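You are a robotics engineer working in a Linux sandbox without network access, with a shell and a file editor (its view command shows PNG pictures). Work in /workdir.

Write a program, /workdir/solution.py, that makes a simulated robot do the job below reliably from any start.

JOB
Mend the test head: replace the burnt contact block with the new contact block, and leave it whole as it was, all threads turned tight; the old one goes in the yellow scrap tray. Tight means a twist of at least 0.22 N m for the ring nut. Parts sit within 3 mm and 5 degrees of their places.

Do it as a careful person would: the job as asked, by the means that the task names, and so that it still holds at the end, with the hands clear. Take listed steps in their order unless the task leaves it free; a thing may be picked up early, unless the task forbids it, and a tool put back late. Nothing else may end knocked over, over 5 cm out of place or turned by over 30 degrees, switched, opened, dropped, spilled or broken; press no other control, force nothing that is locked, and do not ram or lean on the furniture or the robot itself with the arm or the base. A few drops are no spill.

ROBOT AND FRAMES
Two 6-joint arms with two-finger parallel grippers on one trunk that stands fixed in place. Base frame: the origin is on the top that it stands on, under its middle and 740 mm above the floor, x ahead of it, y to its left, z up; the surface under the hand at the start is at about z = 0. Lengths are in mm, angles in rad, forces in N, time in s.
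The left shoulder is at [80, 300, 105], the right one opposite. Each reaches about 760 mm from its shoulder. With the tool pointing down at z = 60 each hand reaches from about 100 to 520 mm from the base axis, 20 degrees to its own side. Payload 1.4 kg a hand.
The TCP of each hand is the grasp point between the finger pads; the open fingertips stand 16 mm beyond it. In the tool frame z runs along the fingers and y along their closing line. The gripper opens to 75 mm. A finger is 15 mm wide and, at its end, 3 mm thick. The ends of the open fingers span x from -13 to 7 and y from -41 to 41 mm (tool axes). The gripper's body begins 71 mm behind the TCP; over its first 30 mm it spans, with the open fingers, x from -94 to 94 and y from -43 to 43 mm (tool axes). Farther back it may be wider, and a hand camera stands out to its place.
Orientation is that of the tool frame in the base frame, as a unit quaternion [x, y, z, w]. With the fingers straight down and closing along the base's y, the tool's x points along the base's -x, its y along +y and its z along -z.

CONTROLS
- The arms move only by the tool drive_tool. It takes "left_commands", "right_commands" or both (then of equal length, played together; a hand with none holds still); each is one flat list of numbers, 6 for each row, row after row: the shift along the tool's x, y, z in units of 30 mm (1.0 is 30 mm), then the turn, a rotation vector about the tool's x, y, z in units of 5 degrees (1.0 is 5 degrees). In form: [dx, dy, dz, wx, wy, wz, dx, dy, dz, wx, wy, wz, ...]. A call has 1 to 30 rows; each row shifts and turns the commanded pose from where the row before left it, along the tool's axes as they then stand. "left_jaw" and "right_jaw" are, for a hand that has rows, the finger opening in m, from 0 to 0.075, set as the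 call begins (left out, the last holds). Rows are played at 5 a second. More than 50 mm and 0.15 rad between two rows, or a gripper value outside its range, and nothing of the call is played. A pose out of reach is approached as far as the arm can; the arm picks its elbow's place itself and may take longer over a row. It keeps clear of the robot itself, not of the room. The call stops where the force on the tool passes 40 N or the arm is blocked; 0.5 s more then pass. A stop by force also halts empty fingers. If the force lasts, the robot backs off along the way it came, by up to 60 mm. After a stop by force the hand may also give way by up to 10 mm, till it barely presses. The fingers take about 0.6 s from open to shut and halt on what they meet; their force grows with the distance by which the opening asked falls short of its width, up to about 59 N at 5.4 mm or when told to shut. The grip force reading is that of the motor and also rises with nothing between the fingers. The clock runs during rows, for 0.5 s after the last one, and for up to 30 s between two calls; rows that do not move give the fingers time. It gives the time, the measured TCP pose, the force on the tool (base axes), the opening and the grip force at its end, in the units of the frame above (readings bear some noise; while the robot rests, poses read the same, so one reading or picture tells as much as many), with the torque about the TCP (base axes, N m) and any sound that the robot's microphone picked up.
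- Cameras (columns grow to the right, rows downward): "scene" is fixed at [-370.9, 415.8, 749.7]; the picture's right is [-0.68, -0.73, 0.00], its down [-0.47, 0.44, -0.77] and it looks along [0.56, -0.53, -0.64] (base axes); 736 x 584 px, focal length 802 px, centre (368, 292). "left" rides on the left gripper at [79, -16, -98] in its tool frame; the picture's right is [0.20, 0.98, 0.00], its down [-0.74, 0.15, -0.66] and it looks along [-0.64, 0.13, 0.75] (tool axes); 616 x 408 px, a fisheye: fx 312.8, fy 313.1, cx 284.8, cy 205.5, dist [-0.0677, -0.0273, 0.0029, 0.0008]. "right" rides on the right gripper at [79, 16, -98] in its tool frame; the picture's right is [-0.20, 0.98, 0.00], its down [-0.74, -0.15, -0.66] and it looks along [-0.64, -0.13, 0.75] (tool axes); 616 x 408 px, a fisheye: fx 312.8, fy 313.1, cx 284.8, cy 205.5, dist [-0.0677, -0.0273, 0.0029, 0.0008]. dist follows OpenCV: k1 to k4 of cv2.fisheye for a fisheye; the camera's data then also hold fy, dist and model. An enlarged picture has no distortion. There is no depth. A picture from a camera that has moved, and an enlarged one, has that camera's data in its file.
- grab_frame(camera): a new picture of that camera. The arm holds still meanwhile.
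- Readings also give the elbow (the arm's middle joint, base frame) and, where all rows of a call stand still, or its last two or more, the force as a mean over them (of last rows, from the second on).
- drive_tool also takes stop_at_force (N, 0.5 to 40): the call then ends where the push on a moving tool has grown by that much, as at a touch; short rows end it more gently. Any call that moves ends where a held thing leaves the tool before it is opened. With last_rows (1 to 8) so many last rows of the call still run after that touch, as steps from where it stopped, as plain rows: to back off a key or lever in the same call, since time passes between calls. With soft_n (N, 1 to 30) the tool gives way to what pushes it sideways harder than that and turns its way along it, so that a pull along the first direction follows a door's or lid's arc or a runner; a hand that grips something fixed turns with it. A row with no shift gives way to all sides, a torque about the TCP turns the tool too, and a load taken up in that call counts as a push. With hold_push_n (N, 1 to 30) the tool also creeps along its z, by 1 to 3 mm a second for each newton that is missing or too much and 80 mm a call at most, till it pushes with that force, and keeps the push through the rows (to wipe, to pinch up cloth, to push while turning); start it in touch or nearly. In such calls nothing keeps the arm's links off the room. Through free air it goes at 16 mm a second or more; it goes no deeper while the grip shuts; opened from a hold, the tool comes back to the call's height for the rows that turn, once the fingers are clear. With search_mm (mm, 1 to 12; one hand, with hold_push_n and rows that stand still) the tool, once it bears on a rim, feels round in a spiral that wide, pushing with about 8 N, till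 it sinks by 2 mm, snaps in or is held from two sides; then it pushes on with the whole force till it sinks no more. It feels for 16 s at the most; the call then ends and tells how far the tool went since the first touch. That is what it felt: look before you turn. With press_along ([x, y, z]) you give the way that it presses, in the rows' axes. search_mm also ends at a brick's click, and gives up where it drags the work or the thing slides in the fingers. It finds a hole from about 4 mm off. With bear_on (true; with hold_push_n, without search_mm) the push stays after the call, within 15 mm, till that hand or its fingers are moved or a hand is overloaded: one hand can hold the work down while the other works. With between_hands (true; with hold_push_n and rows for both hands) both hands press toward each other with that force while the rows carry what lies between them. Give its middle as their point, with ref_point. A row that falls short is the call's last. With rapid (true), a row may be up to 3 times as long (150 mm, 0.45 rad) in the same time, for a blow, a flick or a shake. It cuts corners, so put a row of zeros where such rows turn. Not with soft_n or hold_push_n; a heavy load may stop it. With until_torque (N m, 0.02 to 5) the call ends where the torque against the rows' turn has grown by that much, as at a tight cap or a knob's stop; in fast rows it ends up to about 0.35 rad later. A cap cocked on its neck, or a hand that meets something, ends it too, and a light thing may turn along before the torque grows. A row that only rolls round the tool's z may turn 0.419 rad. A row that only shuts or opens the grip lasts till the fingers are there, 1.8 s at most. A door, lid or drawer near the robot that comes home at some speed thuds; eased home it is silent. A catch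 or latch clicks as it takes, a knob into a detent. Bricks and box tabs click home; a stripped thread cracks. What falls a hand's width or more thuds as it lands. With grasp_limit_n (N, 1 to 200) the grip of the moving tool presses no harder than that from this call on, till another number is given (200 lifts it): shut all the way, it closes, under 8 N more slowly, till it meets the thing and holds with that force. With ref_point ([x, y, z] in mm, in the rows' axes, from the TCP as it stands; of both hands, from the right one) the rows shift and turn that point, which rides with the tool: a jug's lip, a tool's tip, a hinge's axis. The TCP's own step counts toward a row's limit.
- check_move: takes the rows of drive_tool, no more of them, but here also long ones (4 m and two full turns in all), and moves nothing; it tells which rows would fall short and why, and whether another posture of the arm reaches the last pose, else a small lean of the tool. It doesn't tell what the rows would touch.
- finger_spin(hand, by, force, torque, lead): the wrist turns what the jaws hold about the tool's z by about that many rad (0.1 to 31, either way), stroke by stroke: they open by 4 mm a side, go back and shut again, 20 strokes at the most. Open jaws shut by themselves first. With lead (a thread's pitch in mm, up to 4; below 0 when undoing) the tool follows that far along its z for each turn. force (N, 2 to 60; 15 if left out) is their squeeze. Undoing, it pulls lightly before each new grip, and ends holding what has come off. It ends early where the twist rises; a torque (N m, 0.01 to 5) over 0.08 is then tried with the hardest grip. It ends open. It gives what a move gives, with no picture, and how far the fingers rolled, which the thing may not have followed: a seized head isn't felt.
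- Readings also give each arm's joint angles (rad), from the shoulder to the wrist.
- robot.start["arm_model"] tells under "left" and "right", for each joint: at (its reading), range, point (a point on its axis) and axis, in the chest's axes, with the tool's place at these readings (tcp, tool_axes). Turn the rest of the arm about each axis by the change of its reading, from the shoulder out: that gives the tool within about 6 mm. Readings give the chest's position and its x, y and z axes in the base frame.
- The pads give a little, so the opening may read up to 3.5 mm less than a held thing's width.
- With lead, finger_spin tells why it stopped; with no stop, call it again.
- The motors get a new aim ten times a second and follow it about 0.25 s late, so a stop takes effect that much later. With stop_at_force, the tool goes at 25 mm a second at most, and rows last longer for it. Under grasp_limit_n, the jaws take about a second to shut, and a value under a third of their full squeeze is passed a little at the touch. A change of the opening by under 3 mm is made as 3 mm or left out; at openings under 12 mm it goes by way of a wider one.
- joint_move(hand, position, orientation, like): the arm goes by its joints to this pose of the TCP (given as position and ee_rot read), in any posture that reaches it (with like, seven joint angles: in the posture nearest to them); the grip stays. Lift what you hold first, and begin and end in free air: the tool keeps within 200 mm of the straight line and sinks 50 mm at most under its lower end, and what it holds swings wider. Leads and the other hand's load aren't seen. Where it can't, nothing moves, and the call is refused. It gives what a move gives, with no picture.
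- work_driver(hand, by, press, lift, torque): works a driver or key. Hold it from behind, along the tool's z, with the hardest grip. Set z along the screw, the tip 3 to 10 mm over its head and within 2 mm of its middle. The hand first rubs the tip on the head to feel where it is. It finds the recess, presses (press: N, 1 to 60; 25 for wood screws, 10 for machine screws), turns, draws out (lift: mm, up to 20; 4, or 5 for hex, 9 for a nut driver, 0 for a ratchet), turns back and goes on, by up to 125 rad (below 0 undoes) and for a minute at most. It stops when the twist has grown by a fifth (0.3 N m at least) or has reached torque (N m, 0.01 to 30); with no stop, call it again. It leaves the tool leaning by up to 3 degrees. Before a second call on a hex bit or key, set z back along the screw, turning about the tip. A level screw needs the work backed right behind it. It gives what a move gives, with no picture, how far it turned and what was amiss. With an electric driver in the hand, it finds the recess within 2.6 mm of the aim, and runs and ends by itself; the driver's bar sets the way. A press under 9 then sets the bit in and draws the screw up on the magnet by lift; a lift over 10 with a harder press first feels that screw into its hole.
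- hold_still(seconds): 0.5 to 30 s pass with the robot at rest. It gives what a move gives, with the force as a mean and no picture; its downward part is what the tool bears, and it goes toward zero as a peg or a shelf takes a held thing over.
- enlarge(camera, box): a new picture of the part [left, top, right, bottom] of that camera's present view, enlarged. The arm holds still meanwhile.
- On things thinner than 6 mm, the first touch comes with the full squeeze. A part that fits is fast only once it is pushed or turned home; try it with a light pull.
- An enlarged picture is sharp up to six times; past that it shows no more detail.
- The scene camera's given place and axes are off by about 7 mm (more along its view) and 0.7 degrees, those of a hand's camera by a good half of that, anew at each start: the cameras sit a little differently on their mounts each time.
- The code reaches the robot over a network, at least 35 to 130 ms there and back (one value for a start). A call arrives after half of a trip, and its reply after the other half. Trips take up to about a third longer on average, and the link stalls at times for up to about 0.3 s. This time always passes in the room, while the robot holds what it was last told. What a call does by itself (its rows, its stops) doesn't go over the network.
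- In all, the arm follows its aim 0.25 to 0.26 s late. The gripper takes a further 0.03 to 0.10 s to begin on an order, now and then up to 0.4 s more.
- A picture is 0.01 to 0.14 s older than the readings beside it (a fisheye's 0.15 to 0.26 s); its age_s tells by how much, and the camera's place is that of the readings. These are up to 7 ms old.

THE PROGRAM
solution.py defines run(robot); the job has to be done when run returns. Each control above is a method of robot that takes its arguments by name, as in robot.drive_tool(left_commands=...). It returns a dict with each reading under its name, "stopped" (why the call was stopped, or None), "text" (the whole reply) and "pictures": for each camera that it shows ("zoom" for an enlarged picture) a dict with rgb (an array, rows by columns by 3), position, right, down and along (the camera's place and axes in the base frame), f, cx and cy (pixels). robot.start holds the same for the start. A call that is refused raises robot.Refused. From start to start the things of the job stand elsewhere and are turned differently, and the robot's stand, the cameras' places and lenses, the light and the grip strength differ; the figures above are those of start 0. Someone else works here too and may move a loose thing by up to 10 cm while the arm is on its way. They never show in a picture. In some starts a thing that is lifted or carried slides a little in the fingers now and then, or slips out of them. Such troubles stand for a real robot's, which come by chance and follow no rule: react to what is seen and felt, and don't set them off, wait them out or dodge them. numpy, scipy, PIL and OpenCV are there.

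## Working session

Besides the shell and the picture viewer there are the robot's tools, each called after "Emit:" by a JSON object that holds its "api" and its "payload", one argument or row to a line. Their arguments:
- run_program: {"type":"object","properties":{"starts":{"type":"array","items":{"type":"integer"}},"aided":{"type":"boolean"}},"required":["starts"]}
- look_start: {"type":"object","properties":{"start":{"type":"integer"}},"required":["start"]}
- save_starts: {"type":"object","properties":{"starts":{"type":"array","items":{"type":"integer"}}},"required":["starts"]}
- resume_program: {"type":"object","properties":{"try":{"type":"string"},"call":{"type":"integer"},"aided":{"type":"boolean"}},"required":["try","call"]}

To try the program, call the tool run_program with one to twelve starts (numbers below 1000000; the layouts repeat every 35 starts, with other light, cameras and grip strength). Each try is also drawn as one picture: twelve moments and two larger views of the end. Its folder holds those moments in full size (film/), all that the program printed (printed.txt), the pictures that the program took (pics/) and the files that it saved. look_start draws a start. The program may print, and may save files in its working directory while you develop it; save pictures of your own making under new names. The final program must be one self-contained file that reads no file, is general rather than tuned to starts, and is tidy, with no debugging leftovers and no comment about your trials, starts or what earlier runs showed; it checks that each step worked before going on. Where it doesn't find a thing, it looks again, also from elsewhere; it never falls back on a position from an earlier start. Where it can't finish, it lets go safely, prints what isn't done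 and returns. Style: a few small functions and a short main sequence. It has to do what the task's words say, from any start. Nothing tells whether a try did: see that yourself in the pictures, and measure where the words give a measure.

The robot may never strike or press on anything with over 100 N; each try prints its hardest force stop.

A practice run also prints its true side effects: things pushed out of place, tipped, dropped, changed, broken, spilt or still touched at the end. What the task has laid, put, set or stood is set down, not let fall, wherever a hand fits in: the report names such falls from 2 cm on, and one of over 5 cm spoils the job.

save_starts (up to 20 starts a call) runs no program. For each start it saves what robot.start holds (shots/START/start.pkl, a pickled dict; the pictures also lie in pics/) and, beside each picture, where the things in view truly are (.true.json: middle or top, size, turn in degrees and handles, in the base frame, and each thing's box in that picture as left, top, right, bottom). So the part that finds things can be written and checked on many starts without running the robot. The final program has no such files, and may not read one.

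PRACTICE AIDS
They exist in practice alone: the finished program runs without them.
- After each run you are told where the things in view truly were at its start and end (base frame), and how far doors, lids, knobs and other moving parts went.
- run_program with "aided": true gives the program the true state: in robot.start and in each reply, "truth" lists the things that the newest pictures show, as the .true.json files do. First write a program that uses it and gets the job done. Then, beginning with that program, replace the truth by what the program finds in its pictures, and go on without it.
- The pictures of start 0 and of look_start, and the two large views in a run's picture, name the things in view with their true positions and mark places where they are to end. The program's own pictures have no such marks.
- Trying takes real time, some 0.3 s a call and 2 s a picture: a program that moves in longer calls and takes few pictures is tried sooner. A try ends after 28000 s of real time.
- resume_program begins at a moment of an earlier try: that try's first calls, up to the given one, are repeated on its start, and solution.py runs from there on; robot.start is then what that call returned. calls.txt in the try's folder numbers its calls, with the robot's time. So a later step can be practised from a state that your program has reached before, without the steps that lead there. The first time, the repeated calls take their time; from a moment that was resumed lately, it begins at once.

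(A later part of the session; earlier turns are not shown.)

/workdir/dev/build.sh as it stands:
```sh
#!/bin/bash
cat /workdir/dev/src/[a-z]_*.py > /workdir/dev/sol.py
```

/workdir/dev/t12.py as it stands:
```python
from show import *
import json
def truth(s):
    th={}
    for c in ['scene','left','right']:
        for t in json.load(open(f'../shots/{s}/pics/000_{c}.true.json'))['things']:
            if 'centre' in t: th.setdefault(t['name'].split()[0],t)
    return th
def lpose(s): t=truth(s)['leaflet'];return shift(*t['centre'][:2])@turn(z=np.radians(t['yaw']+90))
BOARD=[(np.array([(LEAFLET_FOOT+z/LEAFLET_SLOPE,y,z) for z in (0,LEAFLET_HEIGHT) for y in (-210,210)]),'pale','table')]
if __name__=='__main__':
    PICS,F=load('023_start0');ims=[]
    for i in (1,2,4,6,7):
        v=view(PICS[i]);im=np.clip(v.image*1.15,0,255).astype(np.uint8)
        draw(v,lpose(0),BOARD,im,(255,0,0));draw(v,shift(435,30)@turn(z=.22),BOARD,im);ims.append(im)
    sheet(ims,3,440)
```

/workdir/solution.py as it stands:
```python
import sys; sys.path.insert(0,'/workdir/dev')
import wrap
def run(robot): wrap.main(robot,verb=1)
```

```bash
cd /workdir/dev; cat src/f_steps.py
```

```text
# ---------------------------------------------------------------- taking and setting down

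GRIP_FORCE = 40
RELAY = 25                      # what it costs to set a part down and take it anew


def grasps(part, pose):
    """The hand poses (in the part's frame) that can grip the part when it lies on something at that pose."""
    yaw, pitch = combinations(circle(24 if part.width else 4), wrap(circle(48)))
    hands = pose @ shift(z=part.waist) @ turn(z=yaw) @ DOWN @ turn(y=pitch) @ shift(z=-9)
    heights = apply(hands, hand_points(part.opening))[..., 2] - part.lowest(pose)
    lift = np.maximum(2.5 - heights[:, :FINGERTIPS].min(1), 0)
    usable = (heights.min(1) + lift > 2.4) & (lift < 8) & (abs(hands[:, 2, 1]) < .35) & (abs(pitch) <= part.most_pitch)
    return (inv(pose) @ shift(z=lift) @ hands)[usable]


def stances(part, hands):
    """For each grasp, the most upright pose in which the part can be put on a floor without the hand touching it."""
    leans = np.array(sorted(wrap(circle(72)), key=abs))
    closing_line = hands[:, None, :3, 1] * (1, 1, 0)
    poses = turn(*np.moveaxis(closing_line * leans[:, None], -1, 0))
    poses = shift(z=-part.lowest(poses)) @ poses
    heights = apply(poses @ hands[:, None], hand_points(part.opening))[..., 2]
    heights[..., :FINGERTIPS] += 6
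    return poses[np.arange(len(hands)), (heights.min(-1) > 1.5).argmax(1)]


def slant_costs(part, pose, hands):
    """A cost for each grasp: how far from upright it leaves the part, and how slanted the hand is."""
    return 40 * tilt_of(stances(part, hands)) + 12 * tilt_of(pose @ hands @ DOWN)


def rise_from(cell, pose):
    """How far a part has to rise from this pose before it can travel."""
    at_head = norm(pose[..., :2, 3] - cell.head.pose[:2, 3], axis=-1) < 20
    return np.maximum(at_head * (HEAD_CLEAR + cell.head.pose[2, 3] - pose[..., 2, 3]), 25)


def hand_costs(cell, arm, part, poses, hands):
    """The costs of the hand poses (in the part's frame) for the part at these poses."""
    from_head = norm(apply(poses, [(0, 0, part.waist)])[..., :2] - cell.head.pose[:2, 3], axis=-1).max()
    under = [cell.head] * bool(from_head < 55) + cell.on_head * bool(from_head < 20)
    return cell.costs(arm, poses @ hands, part.opening, rise_from(cell, poses), [part, *under])


def delivery_costs(cell, arm, part, goals, hands):
    """As hand_costs, for the places where a part ends up; these take an upright hand and more room."""
    return 2 * hand_costs(cell, arm, part, goals, hands) + np.where(tilt_of(goals @ hands @ DOWN) < .12, 0, np.inf)


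def choose_grasp(cell, part, goals):
    """The arm and the grasp that best get the part to one of the goals or, failing that, off its place."""
    hands = grasps(part, part.pose)
    slants = tilt_of(part.pose @ hands @ DOWN)
    if part in cell.stack:
        hands, slants = hands[slants < .12], slants[slants < .12]
    setting_down = slant_costs(part, part.pose, hands) + RELAY
    misses = np.reshape(cell.failed_grasps, (-1, 1, 4, 4)) - part.pose @ hands
    repeats = (norm(misses * (50, 50, 50, 1), axis=(-2, -1)) < 30).sum(0)
    direct, relayed = [], []
    for arm in cell.arms:
        taking = hand_costs(cell, arm, part, part.pose, hands) + 1.5 * arm.resting + 8 * repeats
        relayed += [((taking + setting_down)[n], arm, n, None) for n in cheapest(taking + setting_down, 15)]
        for number in cheapest(taking + 12 * slants, 30) if goals is not None else []:
            costs = taking[number] + delivery_costs(cell, arm, part, goals, hands[number])
            direct += [(costs[n], arm, number, goals[n]) for n in cheapest(costs, 2)]
    for _, arm, number, goal in sorted(sorted(direct, key=first_of)[:12] + relayed, key=first_of):
        cell.make_room_for(arm)
        legs = [(part.pose @ hands[number], Load(arm, part.opening))]
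        if goal is not None:
            legs.append((goal @ hands[number], Load(arm, part.opening, part, inv(hands[number]))))
        if cell.find_route(arm, *legs):
            return arm, hands[number]
    raise Trouble(f'no hand can take the {part.name}')


def first_of(option):
    return option[0]


def reach_for(cell, part, goals):
    """Bring a hand over the part and measure it from there; return the arm and the grasp."""
    for _ in range(4):
        arm, hand = choose_grasp(cell, part, goals)
        expected = part.pose
        cell.failed_grasps.append(expected @ hand)
        arm.open_to(part.opening)
        cell.travel(arm, shift(z=[35, 28]) @ expected @ hand, np.zeros(2))
        if part in cell.stack:
            see_head(cell, arm, rough=True)
        elif not spot(cell, arm, part):
            raise Trouble(f'the {part.name} is no longer there')
        change = step_between(expected, part.pose)
        if norm(change[:3]) < 30 and norm(change[3:]) < .25 and arm.can_follow(shift(z=[22, 0]) @ part.pose @ hand):
            return arm, hand
    raise Trouble(f'the hand does not get at the {part.name}')


def close_on(arm, part, width):
    arm.jaws(0, grasp_limit_n=GRIP_FORCE)
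    if not -4 < arm.width - width < 2.5:
        arm.jaws(part.opening)
        raise Trouble(f'the fingers did not close on the {part.name}')


def take(cell, part, goals=None):
    """Get the part into the hand that can best bring it to one of the goals, and return that arm."""
    arm, hand = reach_for(cell, part, goals)
    width, goal = part.width or 2 * abs(hand[:3, 1]) @ part.footprint, part.pose @ hand
    arm.open_to(min(width + 20, OPEN))
    arm.settle(shift(z=22) @ goal, within=1.5, tries=2)
    met = arm.follow([goal], stop_at_force=8) and arm.pose[2, 3] - goal[2, 3] > 4
    if met or arm.settle(goal, within=1, tries=2) > 6:
        arm.lift(25)
        raise Trouble(f'the fingers did not get down beside the {part.name}')
    close_on(arm, part, width)
    grip = inv(arm.pose) @ part.pose
    if part in cell.stack:
        if part is cell.nut:
            unscrew(cell, arm)
        cell.stack.remove(part)
    arm.held, arm.held_width, arm.grip = part, arm.width, grip
    cell.failed_grasps.clear()
    arm.lift(rise_from(cell, arm.pose @ arm.grip))
    return arm


def parking_places(cell, arm, part):
    """Places on bare table for the part, away from everything else, and a cost for each."""
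    radius = max(part.footprint) + 22
    kernel = cv2.getStructuringElement(cv2.MORPH_ELLIPSE, (int(radius / 5) | 1,) * 2).astype(np.float32)
    doubt = 1 - cv2.filter2D(cell.bare, -1, kernel / kernel.sum(), borderType=cv2.BORDER_CONSTANT)
    places, doubt = cell.cells[::2, ::2].reshape(-1, 3), doubt[::2, ::2].ravel()
    to_base = norm(places - arm.base, axis=1)
    costs = 60 * doubt + norm(places - cell.head.pose[:3, 3], axis=1) / 120 + abs(to_base - 270) / 80
    costs += np.maximum(200 - norm(places, axis=1), 0) / 20 + np.where((to_base < 170) | (to_base > 420), np.inf, 0)
    rooms = [(radius, np.inf), (radius + 28, 1.5), (radius + 45, .7)] + [(radius + 80, 3)] * (not part.upright)
    for room, cost in rooms:
        costs[np.isfinite(cell.ground(places, room, without=[part]))] += cost
    best = cheapest(costs, 40)
    return shift(*places[best, :2].T, arm.table), costs[best]


def set_down(cell, arm, poses, costs):
    """Carry the held part to the cheapest of the poses and let go of it once it stands."""
    part, hand = arm.held, inv(arm.grip)
    number = cell.travel(arm, shift(z=30) @ poses @ hand, costs + hand_costs(cell, arm, part, poses, hand))
    arm.find_grip(arm.look())
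    goal = poses[number] @ inv(arm.grip)
    arm.settle(shift(z=22) @ goal, within=3, tries=2)
    if not arm.lower(45, force=5):
        raise Trouble(f'nothing was felt under the {part.name}')
    if arm.pose[2, 3] - goal[2, 3] > 14:
        cell.bare[norm(cell.cells - poses[number][:3, 3], axis=-1) < 50] = 0
        raise Trouble(f'something is in the way of the {part.name}')
    arm.release()
    arm.lift(25)


def onward_costs(cell, part, poses, goals):
    """What it will cost to take the part from each of these poses, to stand it up or to bring it to a goal."""
    hands = grasps(part, poses[0])
    slants = slant_costs(part, poses[0], hands)
    best, costs = cheapest(slants, 4), []
    for arm in cell.arms:
        rest = slants[best] - slants.min()
        if goals is not None and tilt_of(poses[0]) < .1:
            rest = delivery_costs(cell, arm, part, goals[:, None], hands[best]).min(0)
        costs.append(hand_costs(cell, arm, part, poses[:, None], hands[best]) + rest)
    return np.minimum(np.min(costs, (0, 2)), RELAY)


def park(cell, arm, goals=None):
    """Set the held part down on the table, as upright as can be and so that it can be taken on from there."""
    part = arm.held
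    places, costs = parking_places(cell, arm, part)
    stance = stances(part, inv(arm.grip)[None])[0]
    poses, costs = (places[:, None] @ turn(z=circle(12)) @ stance).reshape(-1, 4, 4), np.repeat(costs, 12)
    if not part.width or tilt_of(stance) > 1:
        costs += onward_costs(cell, part, poses, goals)
    set_down(cell, arm, poses, costs)


def in_tray(cell):
    """Poses in the middle of the tray for the burnt block, the same side up as it lies."""
    if cell.tray.pose is None:
        seek(cell, cell.tray)
    lying = attitude(cell.old_block.pose)
    return cell.tray.pose @ shift(z=4 - cell.old_block.lowest(lying)) @ turn(z=circle(12)) @ lying


def is_scrapped(cell):
    return (abs(apply(inv(cell.tray.pose), [cell.old_block.middle])[0]) < (52, 40, 30)).all()


def lay_in_tray(cell, arm):
    """Carry the held block to the tray, making sure of its place on the way, and set it down."""
    for _ in range(3):
        expected, hand = cell.tray.pose, inv(arm.grip)
        cell.travel(arm, shift(z=50) @ in_tray(cell) @ hand, hand_costs(cell, arm, arm.held, in_tray(cell), hand))
        if not spot(cell, arm, cell.tray):
            seek(cell, cell.tray)
        elif norm(cell.tray.middle - apply(expected, [(0, 0, 11)])) < 25:
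            set_down(cell, arm, in_tray(cell), np.zeros(12))
            arm.lift(20)
            return
    raise Trouble('the tray was not reached')


# ---------------------------------------------------------------- the ring nut

RUN_DOWN_TORQUE, TIGHT_TORQUE = .15, .37
MOST_TURNS = 8 * 2 * np.pi


def wrench_pose(cell, yaw):
    return cell.head.pose @ shift(z=cell.nut.seat + cell.nut.waist + 13) @ turn(z=yaw) @ DOWN


def yaw_on_head(cell, arm, near):
    return near + wrap(yaw_of(inv(cell.head.pose) @ arm.pose @ DOWN) - near)


def stroke_range(cell, arm):
    """The least and the greatest yaw to which the hand can turn round the nut."""
    now = yaw_on_head(cell, arm, 0)
    limits = []
    for way in (-1, 1):
        yaws = now + way * np.arange(0, 4, .15)
        costs = cell.costs(arm, wrench_pose(cell, yaws), OPEN, HEAD_CLEAR - cell.nut.seat, cell.on_head)
        count = max(np.argmin(np.r_[np.isfinite(costs), False]), 1)
        while count > 1 and not arm.can_follow(wrench_pose(cell, yaws[:count] + way * .1)):
            count -= 1
        limits.append(yaws[count - 1])
    if limits[1] - limits[0] < .6:
        raise Trouble('the hand has no room to turn the nut')
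    return limits


def roll(arm, angle, pace=.3, **options):
    """Turn the nut, counterclockwise from above if the angle is positive, and go along with its thread."""
    count = int(abs(angle) / pace) + 1
    row = np.array([0, 0, -angle / (2 * np.pi) * THREAD_PITCH, 0, 0, -angle]) / count / ROW_UNITS
    return arm.drive(np.tile(row, (count, 1)), **options)


def take_nut_anew(cell, arm, yaw, middle):
    """Let go of the nut and take it at that yaw, or nearer the middle one if need be; return the yaw."""
    arm.jaws(OPEN)
    for yaw in np.linspace(yaw, middle, 5)[:3]:
        roll(arm, yaw - yaw_on_head(cell, arm, middle), pace=.4)
        if arm.settle(wrench_pose(cell, yaw), within=1.5, tries=3) < 4.5:
            break
    close_on(arm, cell.nut, cell.nut.width)
    return yaw


def unscrew(cell, arm):
    """Turn the nut back stroke by stroke until a light pull lifts it."""
    first, last = stroke_range(cell, arm)
    middle, turned = (first + last) / 2, 0
    while turned < MOST_TURNS:
        angle = last - yaw_on_head(cell, arm, middle)
        roll(arm, angle)
        turned += angle
        height = arm.pose[2, 3]
        arm.lift(12)
        if arm.pose[2, 3] - height > 4 and abs(arm.width - cell.nut.width) < 4:
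            return
        first = take_nut_anew(cell, arm, first, middle)
    raise Trouble('the ring nut does not come off')


def tighten(arm, idle):
    """Turn on in small steps until the twist is well above the idle one; tell whether it got there."""
    for _ in range(18):
        arm.drive(np.r_[[(0, 0, 0, 0, 0, .04)], np.zeros((2, 6))] / ROW_UNITS)
        if arm.moment[2] - idle > TIGHT_TORQUE:
            return True
    return False


def screw_on(cell, arm):
    """Run the nut down its thread stroke by stroke, then turn it tight."""
    last, first = stroke_range(cell, arm)
    middle, turned, idle = (first + last) / 2, 0, [0.0]
    if tilt_of(arm.pose @ DOWN) > .07:
        first = take_nut_anew(cell, arm, first, middle)
    while turned < MOST_TURNS:
        angle = last - yaw_on_head(cell, arm, middle)
        if roll(arm, angle, pace=.2, hold_push_n=4, until_torque=RUN_DOWN_TORQUE):
            take_nut_anew(cell, arm, min(middle + .4, first), middle)
            if tighten(arm, np.median(idle)):
                return
        else:
            idle.append(arm.moment[2])
        turned += max(-angle, 1)
        first = take_nut_anew(cell, arm, first, middle)
    raise Trouble('the ring nut does not get tight')


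# ---------------------------------------------------------------- putting parts on the head

def on_seat(cell, part):
    return cell.head.pose @ shift(z=part.seat) @ turn(z=circle(24 if part is cell.nut else 1))


def foot_height(cell, arm):
    return (inv(cell.head.pose) @ arm.pose @ arm.grip)[2, 3]


def come_down(arm, start, aim, depth):
    """Go up from start and in one even move down to that depth below the aim.

    The way is always the same, so that the soft joints lag alike each time and the lag drops out.
    """
    place = arm.coordinates(aim)
    for run_up in (22, 17, 12):
        aside = arm.at(*place + (-6 / place[1], -4, run_up, .04, .02, 0))
        if arm.slack(aside) > .01:
            break
    clear = shift(z=max(aim[2, 3] + 7 - start[2, 3], 0)) @ start
    descent = subdivided(shift(z=[.64 * run_up, -depth]) @ aim, 4, .14)
    arm.drive(arm.rows([*subdivided([start, clear, aside], 35, .14), aside, *descent]))


def thread_on(cell, arm, yaw):
    """Get the held part past the top of what stands on the head, correcting the aim after each touch."""
    rim, pressed = max(other.seat + other.height for other in cell.on_head), 0
    see_head(cell, arm, rough=True)
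    for depth in [-5] + [6.5] * 12:
        aim = cell.head.pose @ shift(z=rim) @ turn(z=yaw) @ inv(arm.grip)
        come_down(arm, shift(z=-pressed) @ arm.pose, aim, depth)
        see_head(cell, arm)
        if foot_height(cell, arm) < rim - 3.5:
            return
        pressed = (foot_height(cell, arm) - rim + depth) * (depth > 0)
    arm.lift(15)
    raise Trouble(f'the {arm.held.name} does not go on')


def fit_on(cell, arm):
    """Bring the held part down onto its seat, and see that it sits."""
    part, hand = arm.held, inv(arm.grip)
    seats = on_seat(cell, part)
    costs = hand_costs(cell, arm, part, seats, hand)
    above = shift(z=HEAD_CLEAR - part.seat + np.array([[8], [0]])) @ seats @ hand
    number = cell.travel(arm, above.reshape(-1, 4, 4), np.r_[costs, costs + 1]) % len(seats)
    thread_on(cell, arm, circle(len(seats))[number])
    seated = part.seat + (8 if part is cell.nut else 3)
    for force in (6, 10, 15):
        if foot_height(cell, arm) > seated:
            arm.lower(foot_height(cell, arm) - part.seat + 12, force)
    if foot_height(cell, arm) > seated:
        arm.lift(rise_from(cell, arm.pose @ arm.grip))
        raise Trouble(f'the {part.name} sticks on its way down')
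    cell.stack.append(part)
    arm.held = None
    if part is cell.nut:
        screw_on(cell, arm)
    arm.jaws(arm.width + 16)
    arm.lift(35)
    check_seat(cell, arm, part)


def check_seat(cell, arm, part):
    view = see_head(cell, arm)
    edges = [edge for edge in part.edges if edge[1] != 'hole']
    seen, match = fit(view, part.pose, edges, (3, 3, 6, .05, .05, 1e-4 if part.width else .05))
    error = step_between(part.pose, seen)
    if match < .5 or norm(error[:2]) > 3 or abs(error[2]) > 2 or norm(error[3:]) > .06:
        if part is not cell.nut:
            cell.stack.remove(part)
        raise Trouble(f'the {part.name} does not sit as it should')


# ---------------------------------------------------------------- the job

def let_go(cell):
    """Leave whatever the hands hold in a safe place."""
    for arm in cell.arms:
        if arm.held:
            park(cell, arm)
        elif not arm.resting:
            arm.jaws(arm.width + 16)


def fetch(cell, part, goals):
    """Take the part and return the arm; or, if that grip won't get it to a goal, lay it ready and return None."""
    arm = take(cell, part, goals)
    if delivery_costs(cell, arm, part, goals, inv(arm.grip)).min() < RELAY + 5:
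        return arm
    park(cell, arm, goals)
    return None


def set_aside(cell, part):
    park(cell, take(cell, part))
    return part.upright


def scrap(cell, block):
    goals = in_tray(cell)
    if is_scrapped(cell):
        return True
    arm = fetch(cell, block, goals)
    if arm:
        lay_in_tray(cell, arm)
    return arm and spot(cell, arm, block) and is_scrapped(cell)


def put_on(cell, part):
    arm = fetch(cell, part, on_seat(cell, part))
    if arm:
        fit_on(cell, arm)
    return part in cell.stack


def persist(cell, step, part):
    """Do the step with the part. After any trouble, set the part down, look for it and begin again."""
    for attempt in range(14):
        try:
            if attempt:
                let_go(cell)
            if part not in cell.stack:
                seek(cell, part)
            if step(cell, part):
                return
        except Trouble as trouble:
            print(f'Trying again: {trouble}.')
    raise Unfinished(f'the {part.name} could not be brought to its place')


def steps(cell):
    plan = ([('take off', set_aside, part) for part in (cell.hood, cell.nut, cell.plate)]
            + [('scrap', scrap, cell.old_block)]
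            + [('put on', put_on, part) for part in (cell.new_block, cell.plate, cell.nut, cell.hood)])
    return [('find the parts', partial(survey, cell))] + [(f'{verb} the {part.name}', partial(persist, cell, step, part))
                                                          for verb, step, part in plan]


def run(robot):
    cell = Cell(robot)
    to_do = steps(cell)
    try:
        while to_do:
            to_do[0][1]()
            to_do.pop(0)
        print('The test head is mended.')
    except (Trouble, Unfinished, robot.Refused) as reason:
        print(f'Stopped: {reason}. Not done: {", ".join(name for name, _ in to_do)}.')
    for _ in range(3):
        try:
            let_go(cell)
            for arm in cell.arms:
                cell.rest(arm)
            return
        except (Trouble, robot.Refused) as reason:
            print(f'The hands are not clear yet: {reason}.')
```

```bash
cd /workdir/dev; cat mk.sh; cat sum.sh; ls; cat wrap*.py 2>/dev/null | head -150
```

```text
#!/bin/bash
# mk.sh "args for wrap.main"
/workdir/dev/build.sh
cat > /workdir/solution.py <<F
import sys; sys.path.insert(0,'/workdir/dev')
import wrap
def run(robot): wrap.main(robot,$1)
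F
#!/bin/bash
# sum.sh RUN : troubles and oddities of each start
for d in /workdir/runs/$1_start*; do echo "--- $(basename $d) $(grep -c 'held' $d/log.txt) looks; $(tail -1 $d/log.txt)"; grep -E "INJECT|TROUBLE|Stopped|Error|odd|stop:|tighten|not clear" $d/log.txt | grep -v "torque grew" | sed 's/   odd drive_tool//; s/approached as far as the arm can//' | cut -c1-${3:-140} | head -${2:-12}; done
__pycache__
base.py
build.sh
c1.py
c2.py
c3.py
c4.py
c5.py
c6.py
crop.py
ed.py
hand.py
kin.py
lv.py
m.png
mk.sh
mont.py
sheet0.png
sheet1.png
sheet2.png
sheet3.png
show.py
sol.py
sol_v2.py
src
src_v1
src_v2
sum.sh
t1.py
t10.py
t11.py
t12.py
t13.py
t2.py
t3.py
t4.py
t5.py
t6.py
t7.py
t8.py
t9.py
tab.py
v2.py
vis.py
wrap.py
x1.py
x2.py
"""Development wrapper: logging, checkpoints, resume."""
import sys,pickle,time,traceback,functools
import numpy as np
import sol
np.set_printoptions(precision=1,suppress=True,linewidth=200)
class Proxy:
    def __init__(s,robot,n=0): s.r=robot;s.n=n;s.start=robot.start;s.Refused=robot.Refused;s.t=0;s.last={};s.checks=0
    def __getattr__(s,k):
        f=getattr(s.r,k)
        def call(**kw):
            if k=='drive_tool' and SLIP and CELL: kw=slip(s,kw)
            s.n+=1;r=f(**kw)
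            if k=='check_move':
                s.checks+=1
                if 'fall short' in r['text'] and VERB>1: log('   check:',r['text'][:150])
                return r
            s.t=r.get('time_s',s.t);s.last.update(r)
            odd={a:b for a,b in r.items() if not a.startswith(('left_','right_','chest','time_s','text','stopped','truth','pictures','arm_model','taken')) and 'joints allow' not in a and 'times; it has' not in a}
            if odd: log('   odd',k,str(odd)[:200])
            if r.get('stopped') and (VERB>1 or 'as much as was asked' not in r['stopped']): log('   stop:',r['stopped'][:140])
            return r
        return call
def slip(s,kw):
    """practice: let the held part go at a random moment"""
    cell=CELL[0];arm=next((a for a in cell.arms if a.held and a.side+'_commands' in kw),None)
    if not arm or SLIPS.get((STEP[0]),0)>=SLIP[2]: return kw
    key=arm.side+'_commands';rows=np.reshape(kw[key],(-1,6));pose=arm.pose
    for i,row in enumerate(rows):
        pose=sol.stepped(pose,row*sol.ROW_UNITS);d=np.linalg.norm(pose[:2,3]-cell.head.pose[:2,3])
        if RNG[0].random()<.2*(SLIP[1] if 8<d<85 else SLIP[0]): break
    else: return kw
    SLIPS[STEP[0]]=SLIPS.get(STEP[0],0)+1
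    if i: s.n+=1;s.r.drive_tool(**{**kw,key:rows[:i].ravel().tolist()})
    s.n+=1;r=s.r.drive_tool(**{key:rows[i:i+2].ravel().tolist(),arm.side+'_jaw':min(arm.width+10,75)/1000})
    arm.read(r);log('INJECT',arm.held.name,fmt(sol.inv(cell.head.pose)@arm.pose@arm.grip))
    return {key:[0.]*12,arm.side+'_jaw':0.}
SLIP=None;SLIPS={};STEP=[0];RNG=[]
P=None;VERB=1;FITS=[];PICS=[]
def log(*a): print(f'[{P.n} {P.t:.0f}]',*a,flush=True,file=open('log.txt','a'))
def fmt(T): return f'{T[:3,3]} y{np.degrees(sol.yaw_of(T)):.1f} t{np.degrees(sol.tilt_of(T)):.1f}'
def patch(o,name,after):
    f=getattr(o,name)
    @functools.wraps(f)
    def g(*a,**k):
        r=f(*a,**k);after(r,*a,**k);return r
    setattr(o,name,g)
LAST={};CELL=[]
def install():
    def vi(r,v,pic,gains,*a): v.id=len(PICS);PICS.append(dict(pic={k:x for k,x in pic.items() if k!='rgb'},png=sol.cv2.imencode('.png',pic['rgb'])[1],gains=gains,pose=v.pose,call=P.n))
    patch(sol.View,'__init__',vi)
    def fi(r,v,start,edges,spread,reaches=None):
        LAST['m']=r[1];LAST['id']=v.id
        if reaches is None or reaches[-1]==3: FITS.append(dict(id=v.id,start=start,pose=r[0],match=r[1],edges=edges,screens=list(v.screens),spread=spread))
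    patch(sol,'fit',fi)
    m=lambda:f"m{LAST.get('m',0):.2f} #{LAST.get('id')}"
    patch(sol.Arm,'calibrate',lambda r,a:log(a.side,'mount',a.mount[:3,3],m()))
    patch(sol.Arm,'find_grip',lambda r,a,v:log('  grip',fmt(sol.inv(a.grip)@sol.DOWN),m()))
    patch(sol,'measure_head',lambda r,c,a,v,rough=False:log('  head',fmt(c.head.pose),m(),'lean',np.degrees(a.lean),('held '+fmt(sol.inv(c.head.pose)@a.pose@a.grip)) if a.held else ''))
    patch(sol,'spot',lambda r,c,a,t:log('  spot',t.name,r,fmt(t.pose),f"m{max([f['match'] for f in FITS[-15:] if f['pose'] is t.pose]+[0]):.2f} #{len(PICS)-1}"))
    patch(sol,'find_leaflet',lambda r,v:log('leaflet',fmt(r)))
    patch(sol,'choose_grasp',lambda r,c,p,g:log(' grasp',p.name,r[0].side,fmt(r[1]@sol.DOWN),f'clear {r[0].clearance(p.pose@r[1],sol.hand_balls(p.opening,r[0].outward)):.0f}'))
    patch(sol.Cell,'go',lambda r,c,a,g,k:log('  travel',a.side,fmt(a.pose@sol.DOWN),'miss',sol.step_between(a.pose,g[r])[:3],f'cost {k[r]:.1f} rank {(k<k[r]).sum()}'))
    patch(sol,'close_on',lambda r,a,p,w:log('  closed',a.width,fmt(sol.inv(CELL[0].head.pose if p.name=='ring nut' and p in CELL[0].stack else p.pose)@a.pose@sol.DOWN)))
    patch(sol.Arm,'lower',lambda r,a,*x,**k:log('  lower',r,fmt(a.pose@a.grip) if a.held else '',P.last[a.side+'_ft_force']))
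    patch(sol,'stroke_range',lambda r,c,a:log('  strokes',np.degrees(r)))
    patch(sol,'roll',lambda r,a,x,*y,**k:k.get('pace')!=.4 and log(f'  roll {np.degrees(x):.0f}',r,fmt(a.pose@sol.DOWN),P.last[a.side+'_ft_force'],a.moment.tolist()))
    patch(sol,'check_seat',lambda r,c,a,p:log(' seat ok',p.name,fmt(sol.inv(p.pose)@FITS[-1]['pose']),m()))
    patch(sol,'tighten',lambda r,a,i:log(f'  tighten {r} idle {i:.2f}',fmt(a.pose@sol.DOWN),a.moment.tolist()))
    ti=sol.Trouble.__init__
    sol.Trouble.__init__=lambda s,*a:(log('TROUBLE',*a),Exception.__init__(s,*a))[1]
def dump(cell,name):
    for o in (cell,*cell.arms): o.robot=None
    pickle.dump((cell,P.n),open(name,'wb'))
    for o in (cell,*cell.arms): o.robot=P
def main(robot,resume=None,stop=99,verb=1,extra=None,inject=None,seed=0):
    global P,VERB,SLIP
    SLIP=inject;RNG.append(np.random.default_rng(seed+int(abs(sum(robot.start['left_position']))*10)))
    VERB=verb;P=Proxy(robot);install();first=0;t0=time.time()
    if resume:
        import glob
        cell,P.n=pickle.load(open(f'/workdir/runs/{resume[0]}/cp{resume[1]}.pkl','rb'));first=resume[1]
        for o in (cell,*cell.arms): o.robot=P
        fresh=[sol.test_head(),sol.dowels(),sol.scrap_tray(),sol.dust_hood(),sol.ring_nut(),sol.guide_plate(),sol.contact_block('burnt contact block','brown'),sol.contact_block('new contact block','green')]
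        for t in cell.things:
            for f in fresh:
                if f.name==t.name: t.__dict__.update({k:v for k,v in f.__dict__.items() if k!='pose'})
        cell.__dict__.setdefault('failed_grasps',[])
    real=sol.steps;Cell=sol.Cell
    def steps(c):
        out=[];CELL.append(c)
        for i,(name,f) in enumerate(real(c)):
            if first<=i<stop:
                def g(i=i,name=name,f=f):
                    STEP[0]=i;sol.Cell=Cell;dump(c,f'cp{i}.pkl');log(f'== {i} {name} (real {time.time()-t0:.0f}s, checks {P.checks})');f();dump(c,f'cp{i+1}.pkl')
                out.append((name,g))
        if extra: out.append(('extra',lambda:extra(c)))
        return out
    sol.steps=steps
    if resume: sol.Cell=lambda r:cell
    sol.print=lambda *a:(log(*a),a[0].startswith('Trying') or print(a[0][:100]))
    try: sol.run(P)
    except Exception: traceback.print_exc(file=sys.stdout)
    log(f'end real {time.time()-t0:.0f}s cpu {time.process_time():.0f}s')
    pickle.dump((PICS,FITS),open('fits.pkl','wb'))
```

```bash
cd /workdir; cat solution.py; cat dev/t7.py; ls runs/029_start4; grep -n "==" runs/029_start4/log.txt | head -30
```

```text
import sys; sys.path.insert(0,'/workdir/dev')
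import wrap
def run(robot): wrap.main(robot,verb=1)
"""offline planning test with true poses"""
from sol import *
from t12 import truth
import pickle,json,sys,time
np.set_printoptions(precision=0,suppress=True,linewidth=170)
class R: pass
Arm.can_follow=lambda s,p:s.clearance(np.array(subdivided(p,10,.1)),hand_balls(54,s.outward)).min()>-2
def drive(s,rows,**k):
    for r in rows: s.reading=stepped(s.reading,r*ROW_UNITS)
    s.resting=False
Arm.drive=drive
def setup(s):
    r=R();r.start=d=pickle.load(open(f'../shots/{s}/start.pkl','rb'));th=truth(s)
    cell=Cell(r);V=[View(d['pictures']['scene'],cell.scene_gains)]+[a.view_of(d['pictures'][a.side]) for a in cell.arms]
    P=lambda n,z=0:shift(*th[n]['centre'][:2],z)@turn(z=np.radians(th[n]['yaw']+90))
    cell.leaflet=find_leaflet(V);cell.put_head(P('dust'))
    for v in V: cell.note_table(v)
    for a in cell.arms: back_away(cell,a)
    for a in cell.arms: cell.rest(a)
    cell.leaflet=P('leaflet');cell.tray.pose=P('yellow')@turn(z=np.pi/2);cell.new_block.pose=P('new',th['new']['centre'][2]-10)
    return cell
if __name__=='__main__':
  for s in map(int,sys.argv[1:]) if sys.argv[1:] else range(35):
    o=f'{s}';t0=time.time()
    try:
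        cell=setup(s)
        for part in (cell.hood,cell.nut,cell.plate,cell.old_block,cell.new_block):
            goals=None
            if part is cell.old_block: goals=in_tray(cell)
            if part is cell.new_block: goals=on_seat(cell,part);o+=f' @{part.pose[:2,3]}'
            a,h=choose_grasp(cell,part,goals)
            c=hand_costs(cell,a,part,part.pose,h[None])[0]
            o+=f' |{a.side[0]} {np.degrees(yaw_of(h@DOWN)):.0f} t{np.degrees(tilt_of(h@DOWN)):.0f} c{c:.1f}'
            if goals is not None: o+=f'>{delivery_costs(cell,a,part,goals,h).min():.1f}'
            if part is cell.nut: r0=a.reading;a.reading=part.pose@h;o+=f' {np.diff(np.degrees(stroke_range(cell,a)))}';a.reading=r0
            if part in cell.stack: cell.stack.remove(part);part.pose=None
    except Trouble as t: o+=f' TROUBLE {t}'
    print(o,f'{time.time()-t0:.0f}s',flush=True)
calls.txt
cp0.pkl
cp1.pkl
cp2.pkl
cp3.pkl
cp4.pkl
cp5.pkl
film
film.png
fits.pkl
log.txt
pics
printed.txt
solution.py
1:[0 0] == 0 find the parts (real 0s, checks 0)
10:[19 21] == 1 take off the dust hood (real 34s, checks 3)
18:[41 47] == 2 take off the ring nut (real 71s, checks 7)
38:[106 145] == 3 take off the guide plate (real 218s, checks 15)
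46:[126 171] == 4 scrap the burnt contact block (real 251s, checks 19)
58:[155 208] == 5 put on the new contact block (real 290s, checks 25)
```

```bash
cd /workdir; sed -n 1,12p runs/029_start4/log.txt | cut -c1-170; sed -n 50,100p runs/029_start4/log.txt | cut -c1-170; cd dev; python3 t7.py 4 33 24 1 11 12
```

```text
[0 0] == 0 find the parts (real 0s, checks 0)
[0 0] leaflet [425. 195.   0.] y3.4 t0.0
[4 6]   travel left [248.5 430.6 136.2] y34.7 t0.3 miss [-5.7 -1.4  1.2] cost 0.7 rank 0
[6 7] left mount [ 1.5 -2.6 -1.3] m0.73 #3
[10 12]   travel right [ 255.2 -433.   133.7] y-33.9 t0.3 miss [ 1.2 -0.4 -1.3] cost 0.7 rank 0
[12 13] right mount [0.7 2.1 1.4] m0.64 #5
[15 15] leaflet [430.  202.5   0. ] y1.1 t0.0
[17 20]   travel left [162.7 189.5 130.3] y-47.9 t0.6 miss [ 1.2 -1.7  1.3] cost 0.8 rank 0
[19 21]   head [170.6 197.8  -1.5] y0.3 t0.0 m0.87 #8 lean [-1.8 -1.6] 
[19 21] == 1 take off the dust hood (real 34s, checks 3)
[20 21]  grasp dust hood left [-0.  0. 63.] y-45.0 t0.0 clear 32
[23 25]   travel left [170.8 198.8 131.1] y-44.6 t0.7 miss [-0.6 -0.8  0.5] cost 0.0 rank 0
[139 186]   closed 33.2 [ 0.6  0.2 17.6] y0.2 t0.3
[142 195]   travel left [210.3 -69.5  77.1] y-149.8 t0.9 miss [-0.2 -0.7  5.5] cost 0.5 rank 0
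[144 196]   grip [ 0.6  0.2 17.6] y0.2 t0.3 m0.37 #16
[144 196]   spot scrap tray True [214.3 -68.7   4.1] y110.6 t2.0 m0.79 #16
[146 198]   travel left [214.2 -70.2  54.4] y-159.3 t1.6 miss [-0.7 -1.4 -1.3] cost 0.4 rank 0
[148 200]   grip [ 0.6  0.2 17.6] y0.2 t0.3 m0.35 #17
[150 203]   lower True [214.9 -69.5  10.5] y-159.5 t2.5 [0.2, -1.1, 0.2]
[155 208]   spot burnt contact block True [213.8 -70.1   7.4] y-158.9 t1.2 m0.99 #18
[155 208] == 5 put on the new contact block (real 290s, checks 25)
[158 215]   travel left [ 47.4 101.8  97.3] y-53.8 t0.8 miss [2.3 2.2 2.3] cost 1.0 rank 0
[163 222]   travel left [253.9 436.3 134.7] y34.4 t0.5 miss [ 2.  -3.  -0.3] cost 0.6 rank 0
[167 222]  grasp new contact block right [-3.  -0.4 17.4] y0.0 t15.0 clear 10
[171 233]   travel right [ 6.8 81.7 46.4] y61.9 t7.5 miss [ 0.   1.  -3.3] cost 0.0 rank 0
[173 234]   spot new contact block True [ -8.1 104.3   5.1] y61.7 t4.2 m0.98 #20
[179 244]   travel right [ 252.3 -433.5  131.3] y-34.4 t0.6 miss [-0.9  1.6 -3.7] cost 0.7 rank 0
[183 244]  grasp new contact block right [ 0.2 -0.9 19.2] y90.0 t7.5 clear 10
[186 254]   travel right [ -4.9 102.5  66.1] y151.7 t11.4 miss [-0.2  0.9  7. ] cost 0.0 rank 0
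[188 255]   spot new contact block True [-13.1 112.5   5.3] y62.6 t6.0 m0.87 #21
[196 264]   closed 23.6 [-1.8 -1.  18.8] y90.3 t7.5
[199 271]   travel right [ 298.9 -197.3   51.9] y90.0 t8.8 miss [4.2 0.7 2.5] cost 28.9 rank 0
[201 272]   grip [-1.9  2.  18.9] y90.6 t8.1 m0.90 #22
[203 275]   lower True [ 299.6 -200.8    0.1] y-0.1 t0.3 [0.7, 0.3, 0.5]
[208 283]   travel right [ 300.6 -198.3   98.9] y23.0 t0.7 miss [ 2.  -1.9  3.8] cost 0.4 rank 0
[211 284]  grasp new contact block right [ 0.3  0.2 19. ] y90.0 t0.0 clear 133
[213 289]   travel right [ 303.7 -205.1   52.2] y89.1 t4.1 miss [-2.5  1.6  0.8] cost 0.0 rank 0
[215 290]   spot new contact block True [ 301.5 -197.1   -1.4] y0.8 t5.0 m0.99 #24
[223 298]   closed 23.6 [-0.5 -0.5 17.8] y90.1 t0.3
[226 302]   travel right [ 302.  -198.9   54.4] y90.2 t1.0 miss [1.7 2.6 6.6] cost 28.9 rank 0
[228 303]   grip [-1.9  1.8 18.5] y90.3 t0.6 m0.89 #25
[230 306]   lower True [ 300.  -201.    -2.2] y-0.2 t0.2 [-0.6, -0.7, 0.8]
[235 314]   travel right [ 299.7 -200.4   92.8] y22.7 t0.1 miss [-0.  -0.6 -0. ] cost 0.4 rank 0
[238 315]  grasp new contact block right [ 0.3  0.2 19.1] y90.0 t0.0 clear 131
[240 319]   travel right [ 305.1 -202.4   56. ] y88.8 t5.1 miss [1.3 3.2 4. ] cost 0.0 rank 0
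[242 320]   spot new contact block True [ 302.2 -197.9   -1. ] y0.2 t4.7 m0.99 #27
[249 328]   closed 23.6 [-0.3  0.8 17.4] y90.2 t0.3
[252 331]   travel right [ 302.3 -198.2   55.5] y90.3 t1.5 miss [1.2 2.7 8.1] cost 28.9 rank 0
[254 332]   grip [-1.8  3.7 18.3] y90.5 t0.6 m0.91 #28
[256 336]   lower True [ 298.9 -201.3   -2.3] y-0.1 t0.5 [-0.3, -0.8, 1.4]
[261 343]   travel right [ 298.9 -200.7   93.6] y22.8 t0.1 miss [ 0.3 -0.5  0.9] cost 0.4 rank 0
[264 345]  grasp new contact block right [ 0.3  0.2 19. ] y90.0 t0.0 clear 130
[266 349]   travel right [ 302.9 -203.7   55.2] y88.3 t4.8 miss [0.  2.1 3.2] cost 0.0 rank 0
[268 350]   spot new contact block True [ 301.  -197.8   -1.1] y0.0 t4.6 m0.99 #30
[275 358]   closed 23.6 [-0.1  0.1 17.5] y90.0 t0.4
[278 361]   travel right [ 302.8 -197.6   53.4] y90.0 t1.4 miss [2.5 3.  5.8] cost 28.9 rank 0
[280 362]   grip [-2.3  2.4 18.4] y89.1 t0.8 m0.91 #31
[282 366]   lower True [ 298.5 -201.4   -2. ] y-0.0 t0.6 [-0.4, 0.2, 1.0]
[287 373]   travel right [ 298.  -199.9   92. ] y22.6 t0.1 miss [ 0.1 -1.6 -1. ] cost 0.4 rank 0
[290 375]  grasp new contact block right [ 0.3  0.2 19. ] y90.0 t0.0 clear 128
[292 379]   travel right [ 302.3 -206.7   56.1] y88.0 t4.7 miss [-2.5  2.6  4. ] cost 0.0 rank 0
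[294 380]   spot new contact block True [ 300.3 -198.    -1.3] y-0.6 t4.7 m0.99 #33
[302 388]   closed 23.6 [-0.7  0.6 17.7] y89.8 t0.3
4 |l -45 t0 c1.0 |l -15 t0 c0.5 [241.] |l -15 t0 c0.4 |l 0 t0 c0.4>0.9 @[ 58. 115.] |l -90 t0 c0.2>0.9 2s
33 |l 0 t0 c0.7 |l 0 t0 c0.4 [241.] |l 0 t0 c0.4 |r 0 t0 c0.4>0.5 @[  9. 174.] |r 90 t0 c3.0>1.1 2s
24 |r 45 t0 c1.0 |r 15 t0 c0.5 [241.] |r 15 t0 c0.4 |r 0 t0 c0.4>0.5 @[ 34. -78.] |r 180 t30 c5.4>inf 2s
1 |l -165 t0 c0.7 |l -150 t0 c0.4 [241.] |l -150 t0 c0.4 |r 0 t0 c0.5>0.5 @[ 22. 117.] |l 0 t0 c0.9>0.7 2s
11 |l 30 t0 c0.8 |l 15 t0 c0.4 [241.] |l 15 t0 c0.4 |r 0 t0 c0.4>0.5 @[ 69. 151.] |l 180 t0 c0.2>1.9 2s
12 |l -45 t0 c1.0 |l -15 t0 c0.5 [241.] |l -15 t0 c0.4 |l 0 t0 c0.4>1.2 @[103. 509.] |l 90 t0 c0.2>34.4 2s
```

View /workdir/runs/029_start4/film.png

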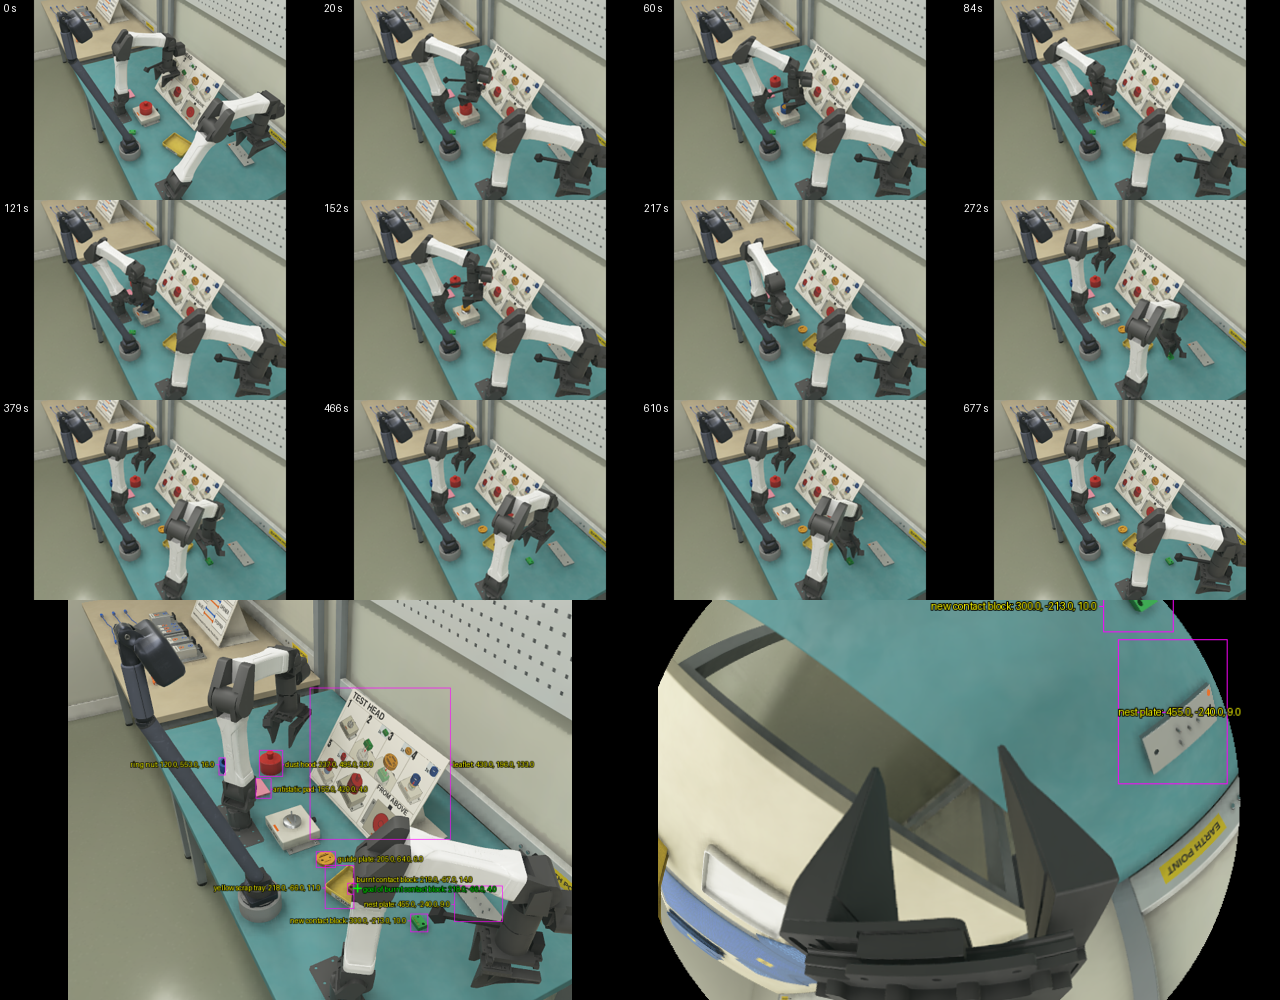

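```bash
cd /workdir; sed -n '/== 4/,$p' runs/029_start33/log.txt | cut -c1-170 | head -50; cat dev/x2.py; cat dev/t13.py | head -50
```

```text
[128 181] == 4 scrap the burnt contact block (real 241s, checks 18)
[130 181]  grasp burnt contact block left [-0.  -0.  18.5] y0.0 t0.0 clear 45
[133 190]   travel left [137.5  53.  101.8] y-2.6 t1.3 miss [1.9 3.4 1.4] cost 0.0 rank 0
[135 191]   head [130.9  59.8   0.8] y-2.7 t0.0 m0.86 #15 lean [0.1 2.4] 
[143 199] TROUBLE the fingers did not close on the burnt contact block
[143 199] Trying again: the fingers did not close on the burnt contact block.
[146 200]  grasp burnt contact block left [-0.  -0.  18.5] y-90.0 t0.0 clear 46
[149 208]   travel left [131.1  58.3  98.7] y-92.3 t0.8 miss [ 1.5 -0.3  0.4] cost 0.0 rank 0
[151 209]   head [134.2  58.6   3.2] y-2.6 t0.0 m0.89 #16 lean [0.2 2.1] 
[159 218]   closed 23.4 [ 0.6  1.8 17. ] y-89.9 t0.2
[162 226]   travel left [ 121.2 -126.2   80.2] y27.4 t0.7 miss [-0.3  2.3  9.2] cost 1.0 rank 0
[164 228]   grip [ 0.1  3.1 22.1] y-90.0 t1.9 m0.91 #17
[164 228]   spot scrap tray True [ 139.6 -126.6    1.9] y87.1 t4.1 m0.79 #17
[166 230]   travel left [ 138.2 -129.3   61.1] y24.7 t5.6 miss [-1.2  1.   2.9] cost 0.7 rank 0
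[168 232]   grip [-0.7  3.1 22.4] y-90.2 t2.3 m0.93 #18
[170 234]   lower True [ 139.4 -124.3    6.5] y114.8 t4.3 [-0.1, -1.0, 1.6]
[175 240]   spot burnt contact block True [ 139.5 -123.9    5.8] y115.2 t0.9 m0.95 #19
[175 240] == 5 put on the new contact block (real 295s, checks 28)
[178 247]   travel left [  2.  186.4  96.6] y-97.1 t1.0 miss [ 2.  -0.3  1.6] cost 0.9 rank 0
[182 255]   travel left [254.2 431.2 134.7] y34.1 t0.4 miss [-0.6  1.4 -0.3] cost 0.8 rank 0
[201 255] TROUBLE no hand can take the new contact block
[201 255] Trying again: no hand can take the new contact block.
[203 269]   travel left [ 28.9 184.7 104.9] y-86.2 t0.5 miss [-4.7 -3.5  0.5] cost 0.9 rank 0
[207 277]   travel left [249.2 429.4 130.6] y34.2 t0.6 miss [-5.8  0.  -4.4] cost 0.8 rank 0
[225 277] TROUBLE no hand can take the new contact block
[225 277] Trying again: no hand can take the new contact block.
[227 290]   travel left [ 26.3 185.5 106.2] y-87.2 t0.7 miss [-2.3 -3.7  1.2] cost 1.0 rank 0
[231 298]   travel left [252.8 427.6 134.1] y34.2 t0.7 miss [-3.8  3.6 -1. ] cost 0.8 rank 0
[249 298] TROUBLE no hand can take the new contact block
[249 298] Trying again: no hand can take the new contact block.
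[251 311]   travel left [ 27.1 188.  104.3] y-87.3 t0.5 miss [-5.1 -4.1 -0.6] cost 1.0 rank 0
[255 319]   travel left [250.6 426.5 132.8] y34.1 t0.3 miss [-6.2  3.2 -2.2] cost 0.8 rank 0
[273 319] TROUBLE no hand can take the new contact block
[273 319] Trying again: no hand can take the new contact block.
[275 332]   travel left [ 26.3 187.5 105.6] y-86.7 t0.5 miss [-5.  -3.2  1.4] cost 1.0 rank 0
[279 340]   travel left [253.7 427.6 133. ] y34.0 t0.5 miss [-3.   4.1 -2. ] cost 0.8 rank 0
[297 340] TROUBLE no hand can take the new contact block
[297 340] Trying again: no hand can take the new contact block.
[299 354]   travel left [ 26.1 184.5 102.7] y-87.0 t0.6 miss [-1.7 -3.1 -2.1] cost 1.0 rank 0
[303 362]   travel left [252.  429.4 130.6] y34.0 t0.6 miss [-3.4  1.6 -4.4] cost 0.8 rank 0
[321 362] TROUBLE no hand can take the new contact block
[321 362] Trying again: no hand can take the new contact block.
[323 375]   travel left [ 26.3 186.2 106.3] y-87.4 t0.6 miss [-3.2 -3.3  0.9] cost 1.0 rank 0
[327 383]   travel left [253.3 429.3 134. ] y34.3 t0.6 miss [-2.4  2.4 -1. ] cost 0.8 rank 0
[346 383] TROUBLE no hand can take the new contact block
[346 383] Trying again: no hand can take the new contact block.
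[348 397]   travel left [ 24.4 186.7 103.2] y-87.2 t0.6 miss [-3.9 -1.4 -1.6] cost 1.0 rank 0
[369 409]   travel left [252.3 426.4 134.1] y34.1 t0.7 miss [-4.9  4.3 -1. ] cost 0.8 rank 0
[370 409] TROUBLE no hand can take the new contact block
[370 409] Trying again: no hand can take the new contact block.
from sol import *
import wrap,sol,pickle
def extra(cell):
    arm=cell.arms[0];rng=np.random.default_rng(1);out=[]
    arm.lean=np.zeros(2)
    def ask(path):
        rows=arm.rows([arm.pose,*path])
        try: return cell.robot.check_move(left_commands=rows.ravel().tolist())['text']
        except cell.robot.Refused as e: return 'REFUSED '+str(e)
    arm.jaws(54)
    while len(out)<700:
        z=rng.uniform(12,110);yaw=rng.uniform(-1.9,1.9);tx,ty=(0,0) if len(out)%3==0 else (rng.uniform(-.5,.5),rng.uniform(-.7,.5))
        phi=rng.uniform(-.9,1.9);d=np.linspace(210,20,25)
        xy=np.c_[d*np.cos(phi),d*np.sin(phi)]-arm.base[:2];az=np.arctan2(xy[:,1],xy[:,0]);r=norm(xy,axis=1)
        line=arm.at(az,r,z,yaw,tx,ty);ok=(arm.slack(line)>0)&(r>165)
        if not ok[-15:].all(): continue
        k=len(ok)-np.argmin(np.r_[ok[::-1],False]);line=line[k:]
        path=[arm.at(0,260,90,yaw/2),arm.at(-.8,max(r[k],200),z,yaw,tx,ty),arm.at((az[k]-.8)/2,r[k],z,yaw,tx,ty),*line]
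        out.append(('mast',54,z,yaw,tx,ty,np.array(path),ask(path)))
    pickle.dump(out,open('self.pkl','wb'))
    raise SystemExit
"""refit logged fits with the new models"""
from show import *
import sol_v2 as old
from collections import defaultdict
def kabsch(a,b):
    ca,cb=a.mean(0),b.mean(0);R=Rotation.align_vectors(b-cb,a-ca)[0].as_matrix();T=np.eye(4);T[:3,:3]=R;T[:3,3]=cb-R@ca;return T
M={'blue':(old.ring_nut(),ring_nut()),'red':(old.dust_hood(),dust_hood()),'amber':(old.guide_plate(),guide_plate()),'green':(old.contact_block('','green'),contact_block('','green'))}
def cases(runs,cols):
    for run in runs:
        PICS,FITS=load(run);best={}
        for f in FITS:
            for c in cols:
                if any(e[1]==c for e in f['edges']) and len(f['edges'])==len(M[c][0].edges) and f['match']>best.get((f['id'],c),{'match':.3})['match']: best[f['id'],c]=f
        for (i,c),f in best.items():
            k=[n for n,e in enumerate(f['edges']) if e[1]==c][0];G=kabsch(M[c][0].edges[k][0],f['edges'][k][0]);v=view(PICS[i]);v.screens=f['screens']
            yield run,i,c,v,G,f
if __name__=='__main__':
    S=defaultdict(list)
    for run,i,c,v,G,f in cases([f'023_start{s}' for s in (0,13,21,25,27,30,34,8,4,24)],sys.argv[1].split(',')):
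        t=M[c][1];held=norm(G-np.eye(4))>1e-3
        p,m=fit(v,f['pose'],moved(t.edges,G),f['spread'],(8,6,4,3,3))
        h=(12 if c=='green' else t.height)/2;flip=shift(z=h)@UPSIDE_DOWN@shift(z=-h)
        p2,m2=fit(v,f['pose'],moved(t.edges,G@flip),f['spread'] if held else (15,15,10,.2,.2,.3),(12,8,6,4,3,3))
        d=step_between(f['pose']@G,p@G);bad=(run=='023_start4' and c=='blue' and i>36) or (run=='023_start24' and c=='green' and 22<i<37)
        S[c,held,bad].append((f['match'],m,m2,m-m2,norm(d[:2]),d[2],np.degrees(norm(d[3:5]))))
    np.set_printoptions(precision=2,suppress=True,linewidth=160)
    for k in sorted(S): print(k,len(S[k]),'old,new,flipped,diff,dxy,dz,dtilt');print(np.percentile(S[k],[0,50,100],axis=0))
```

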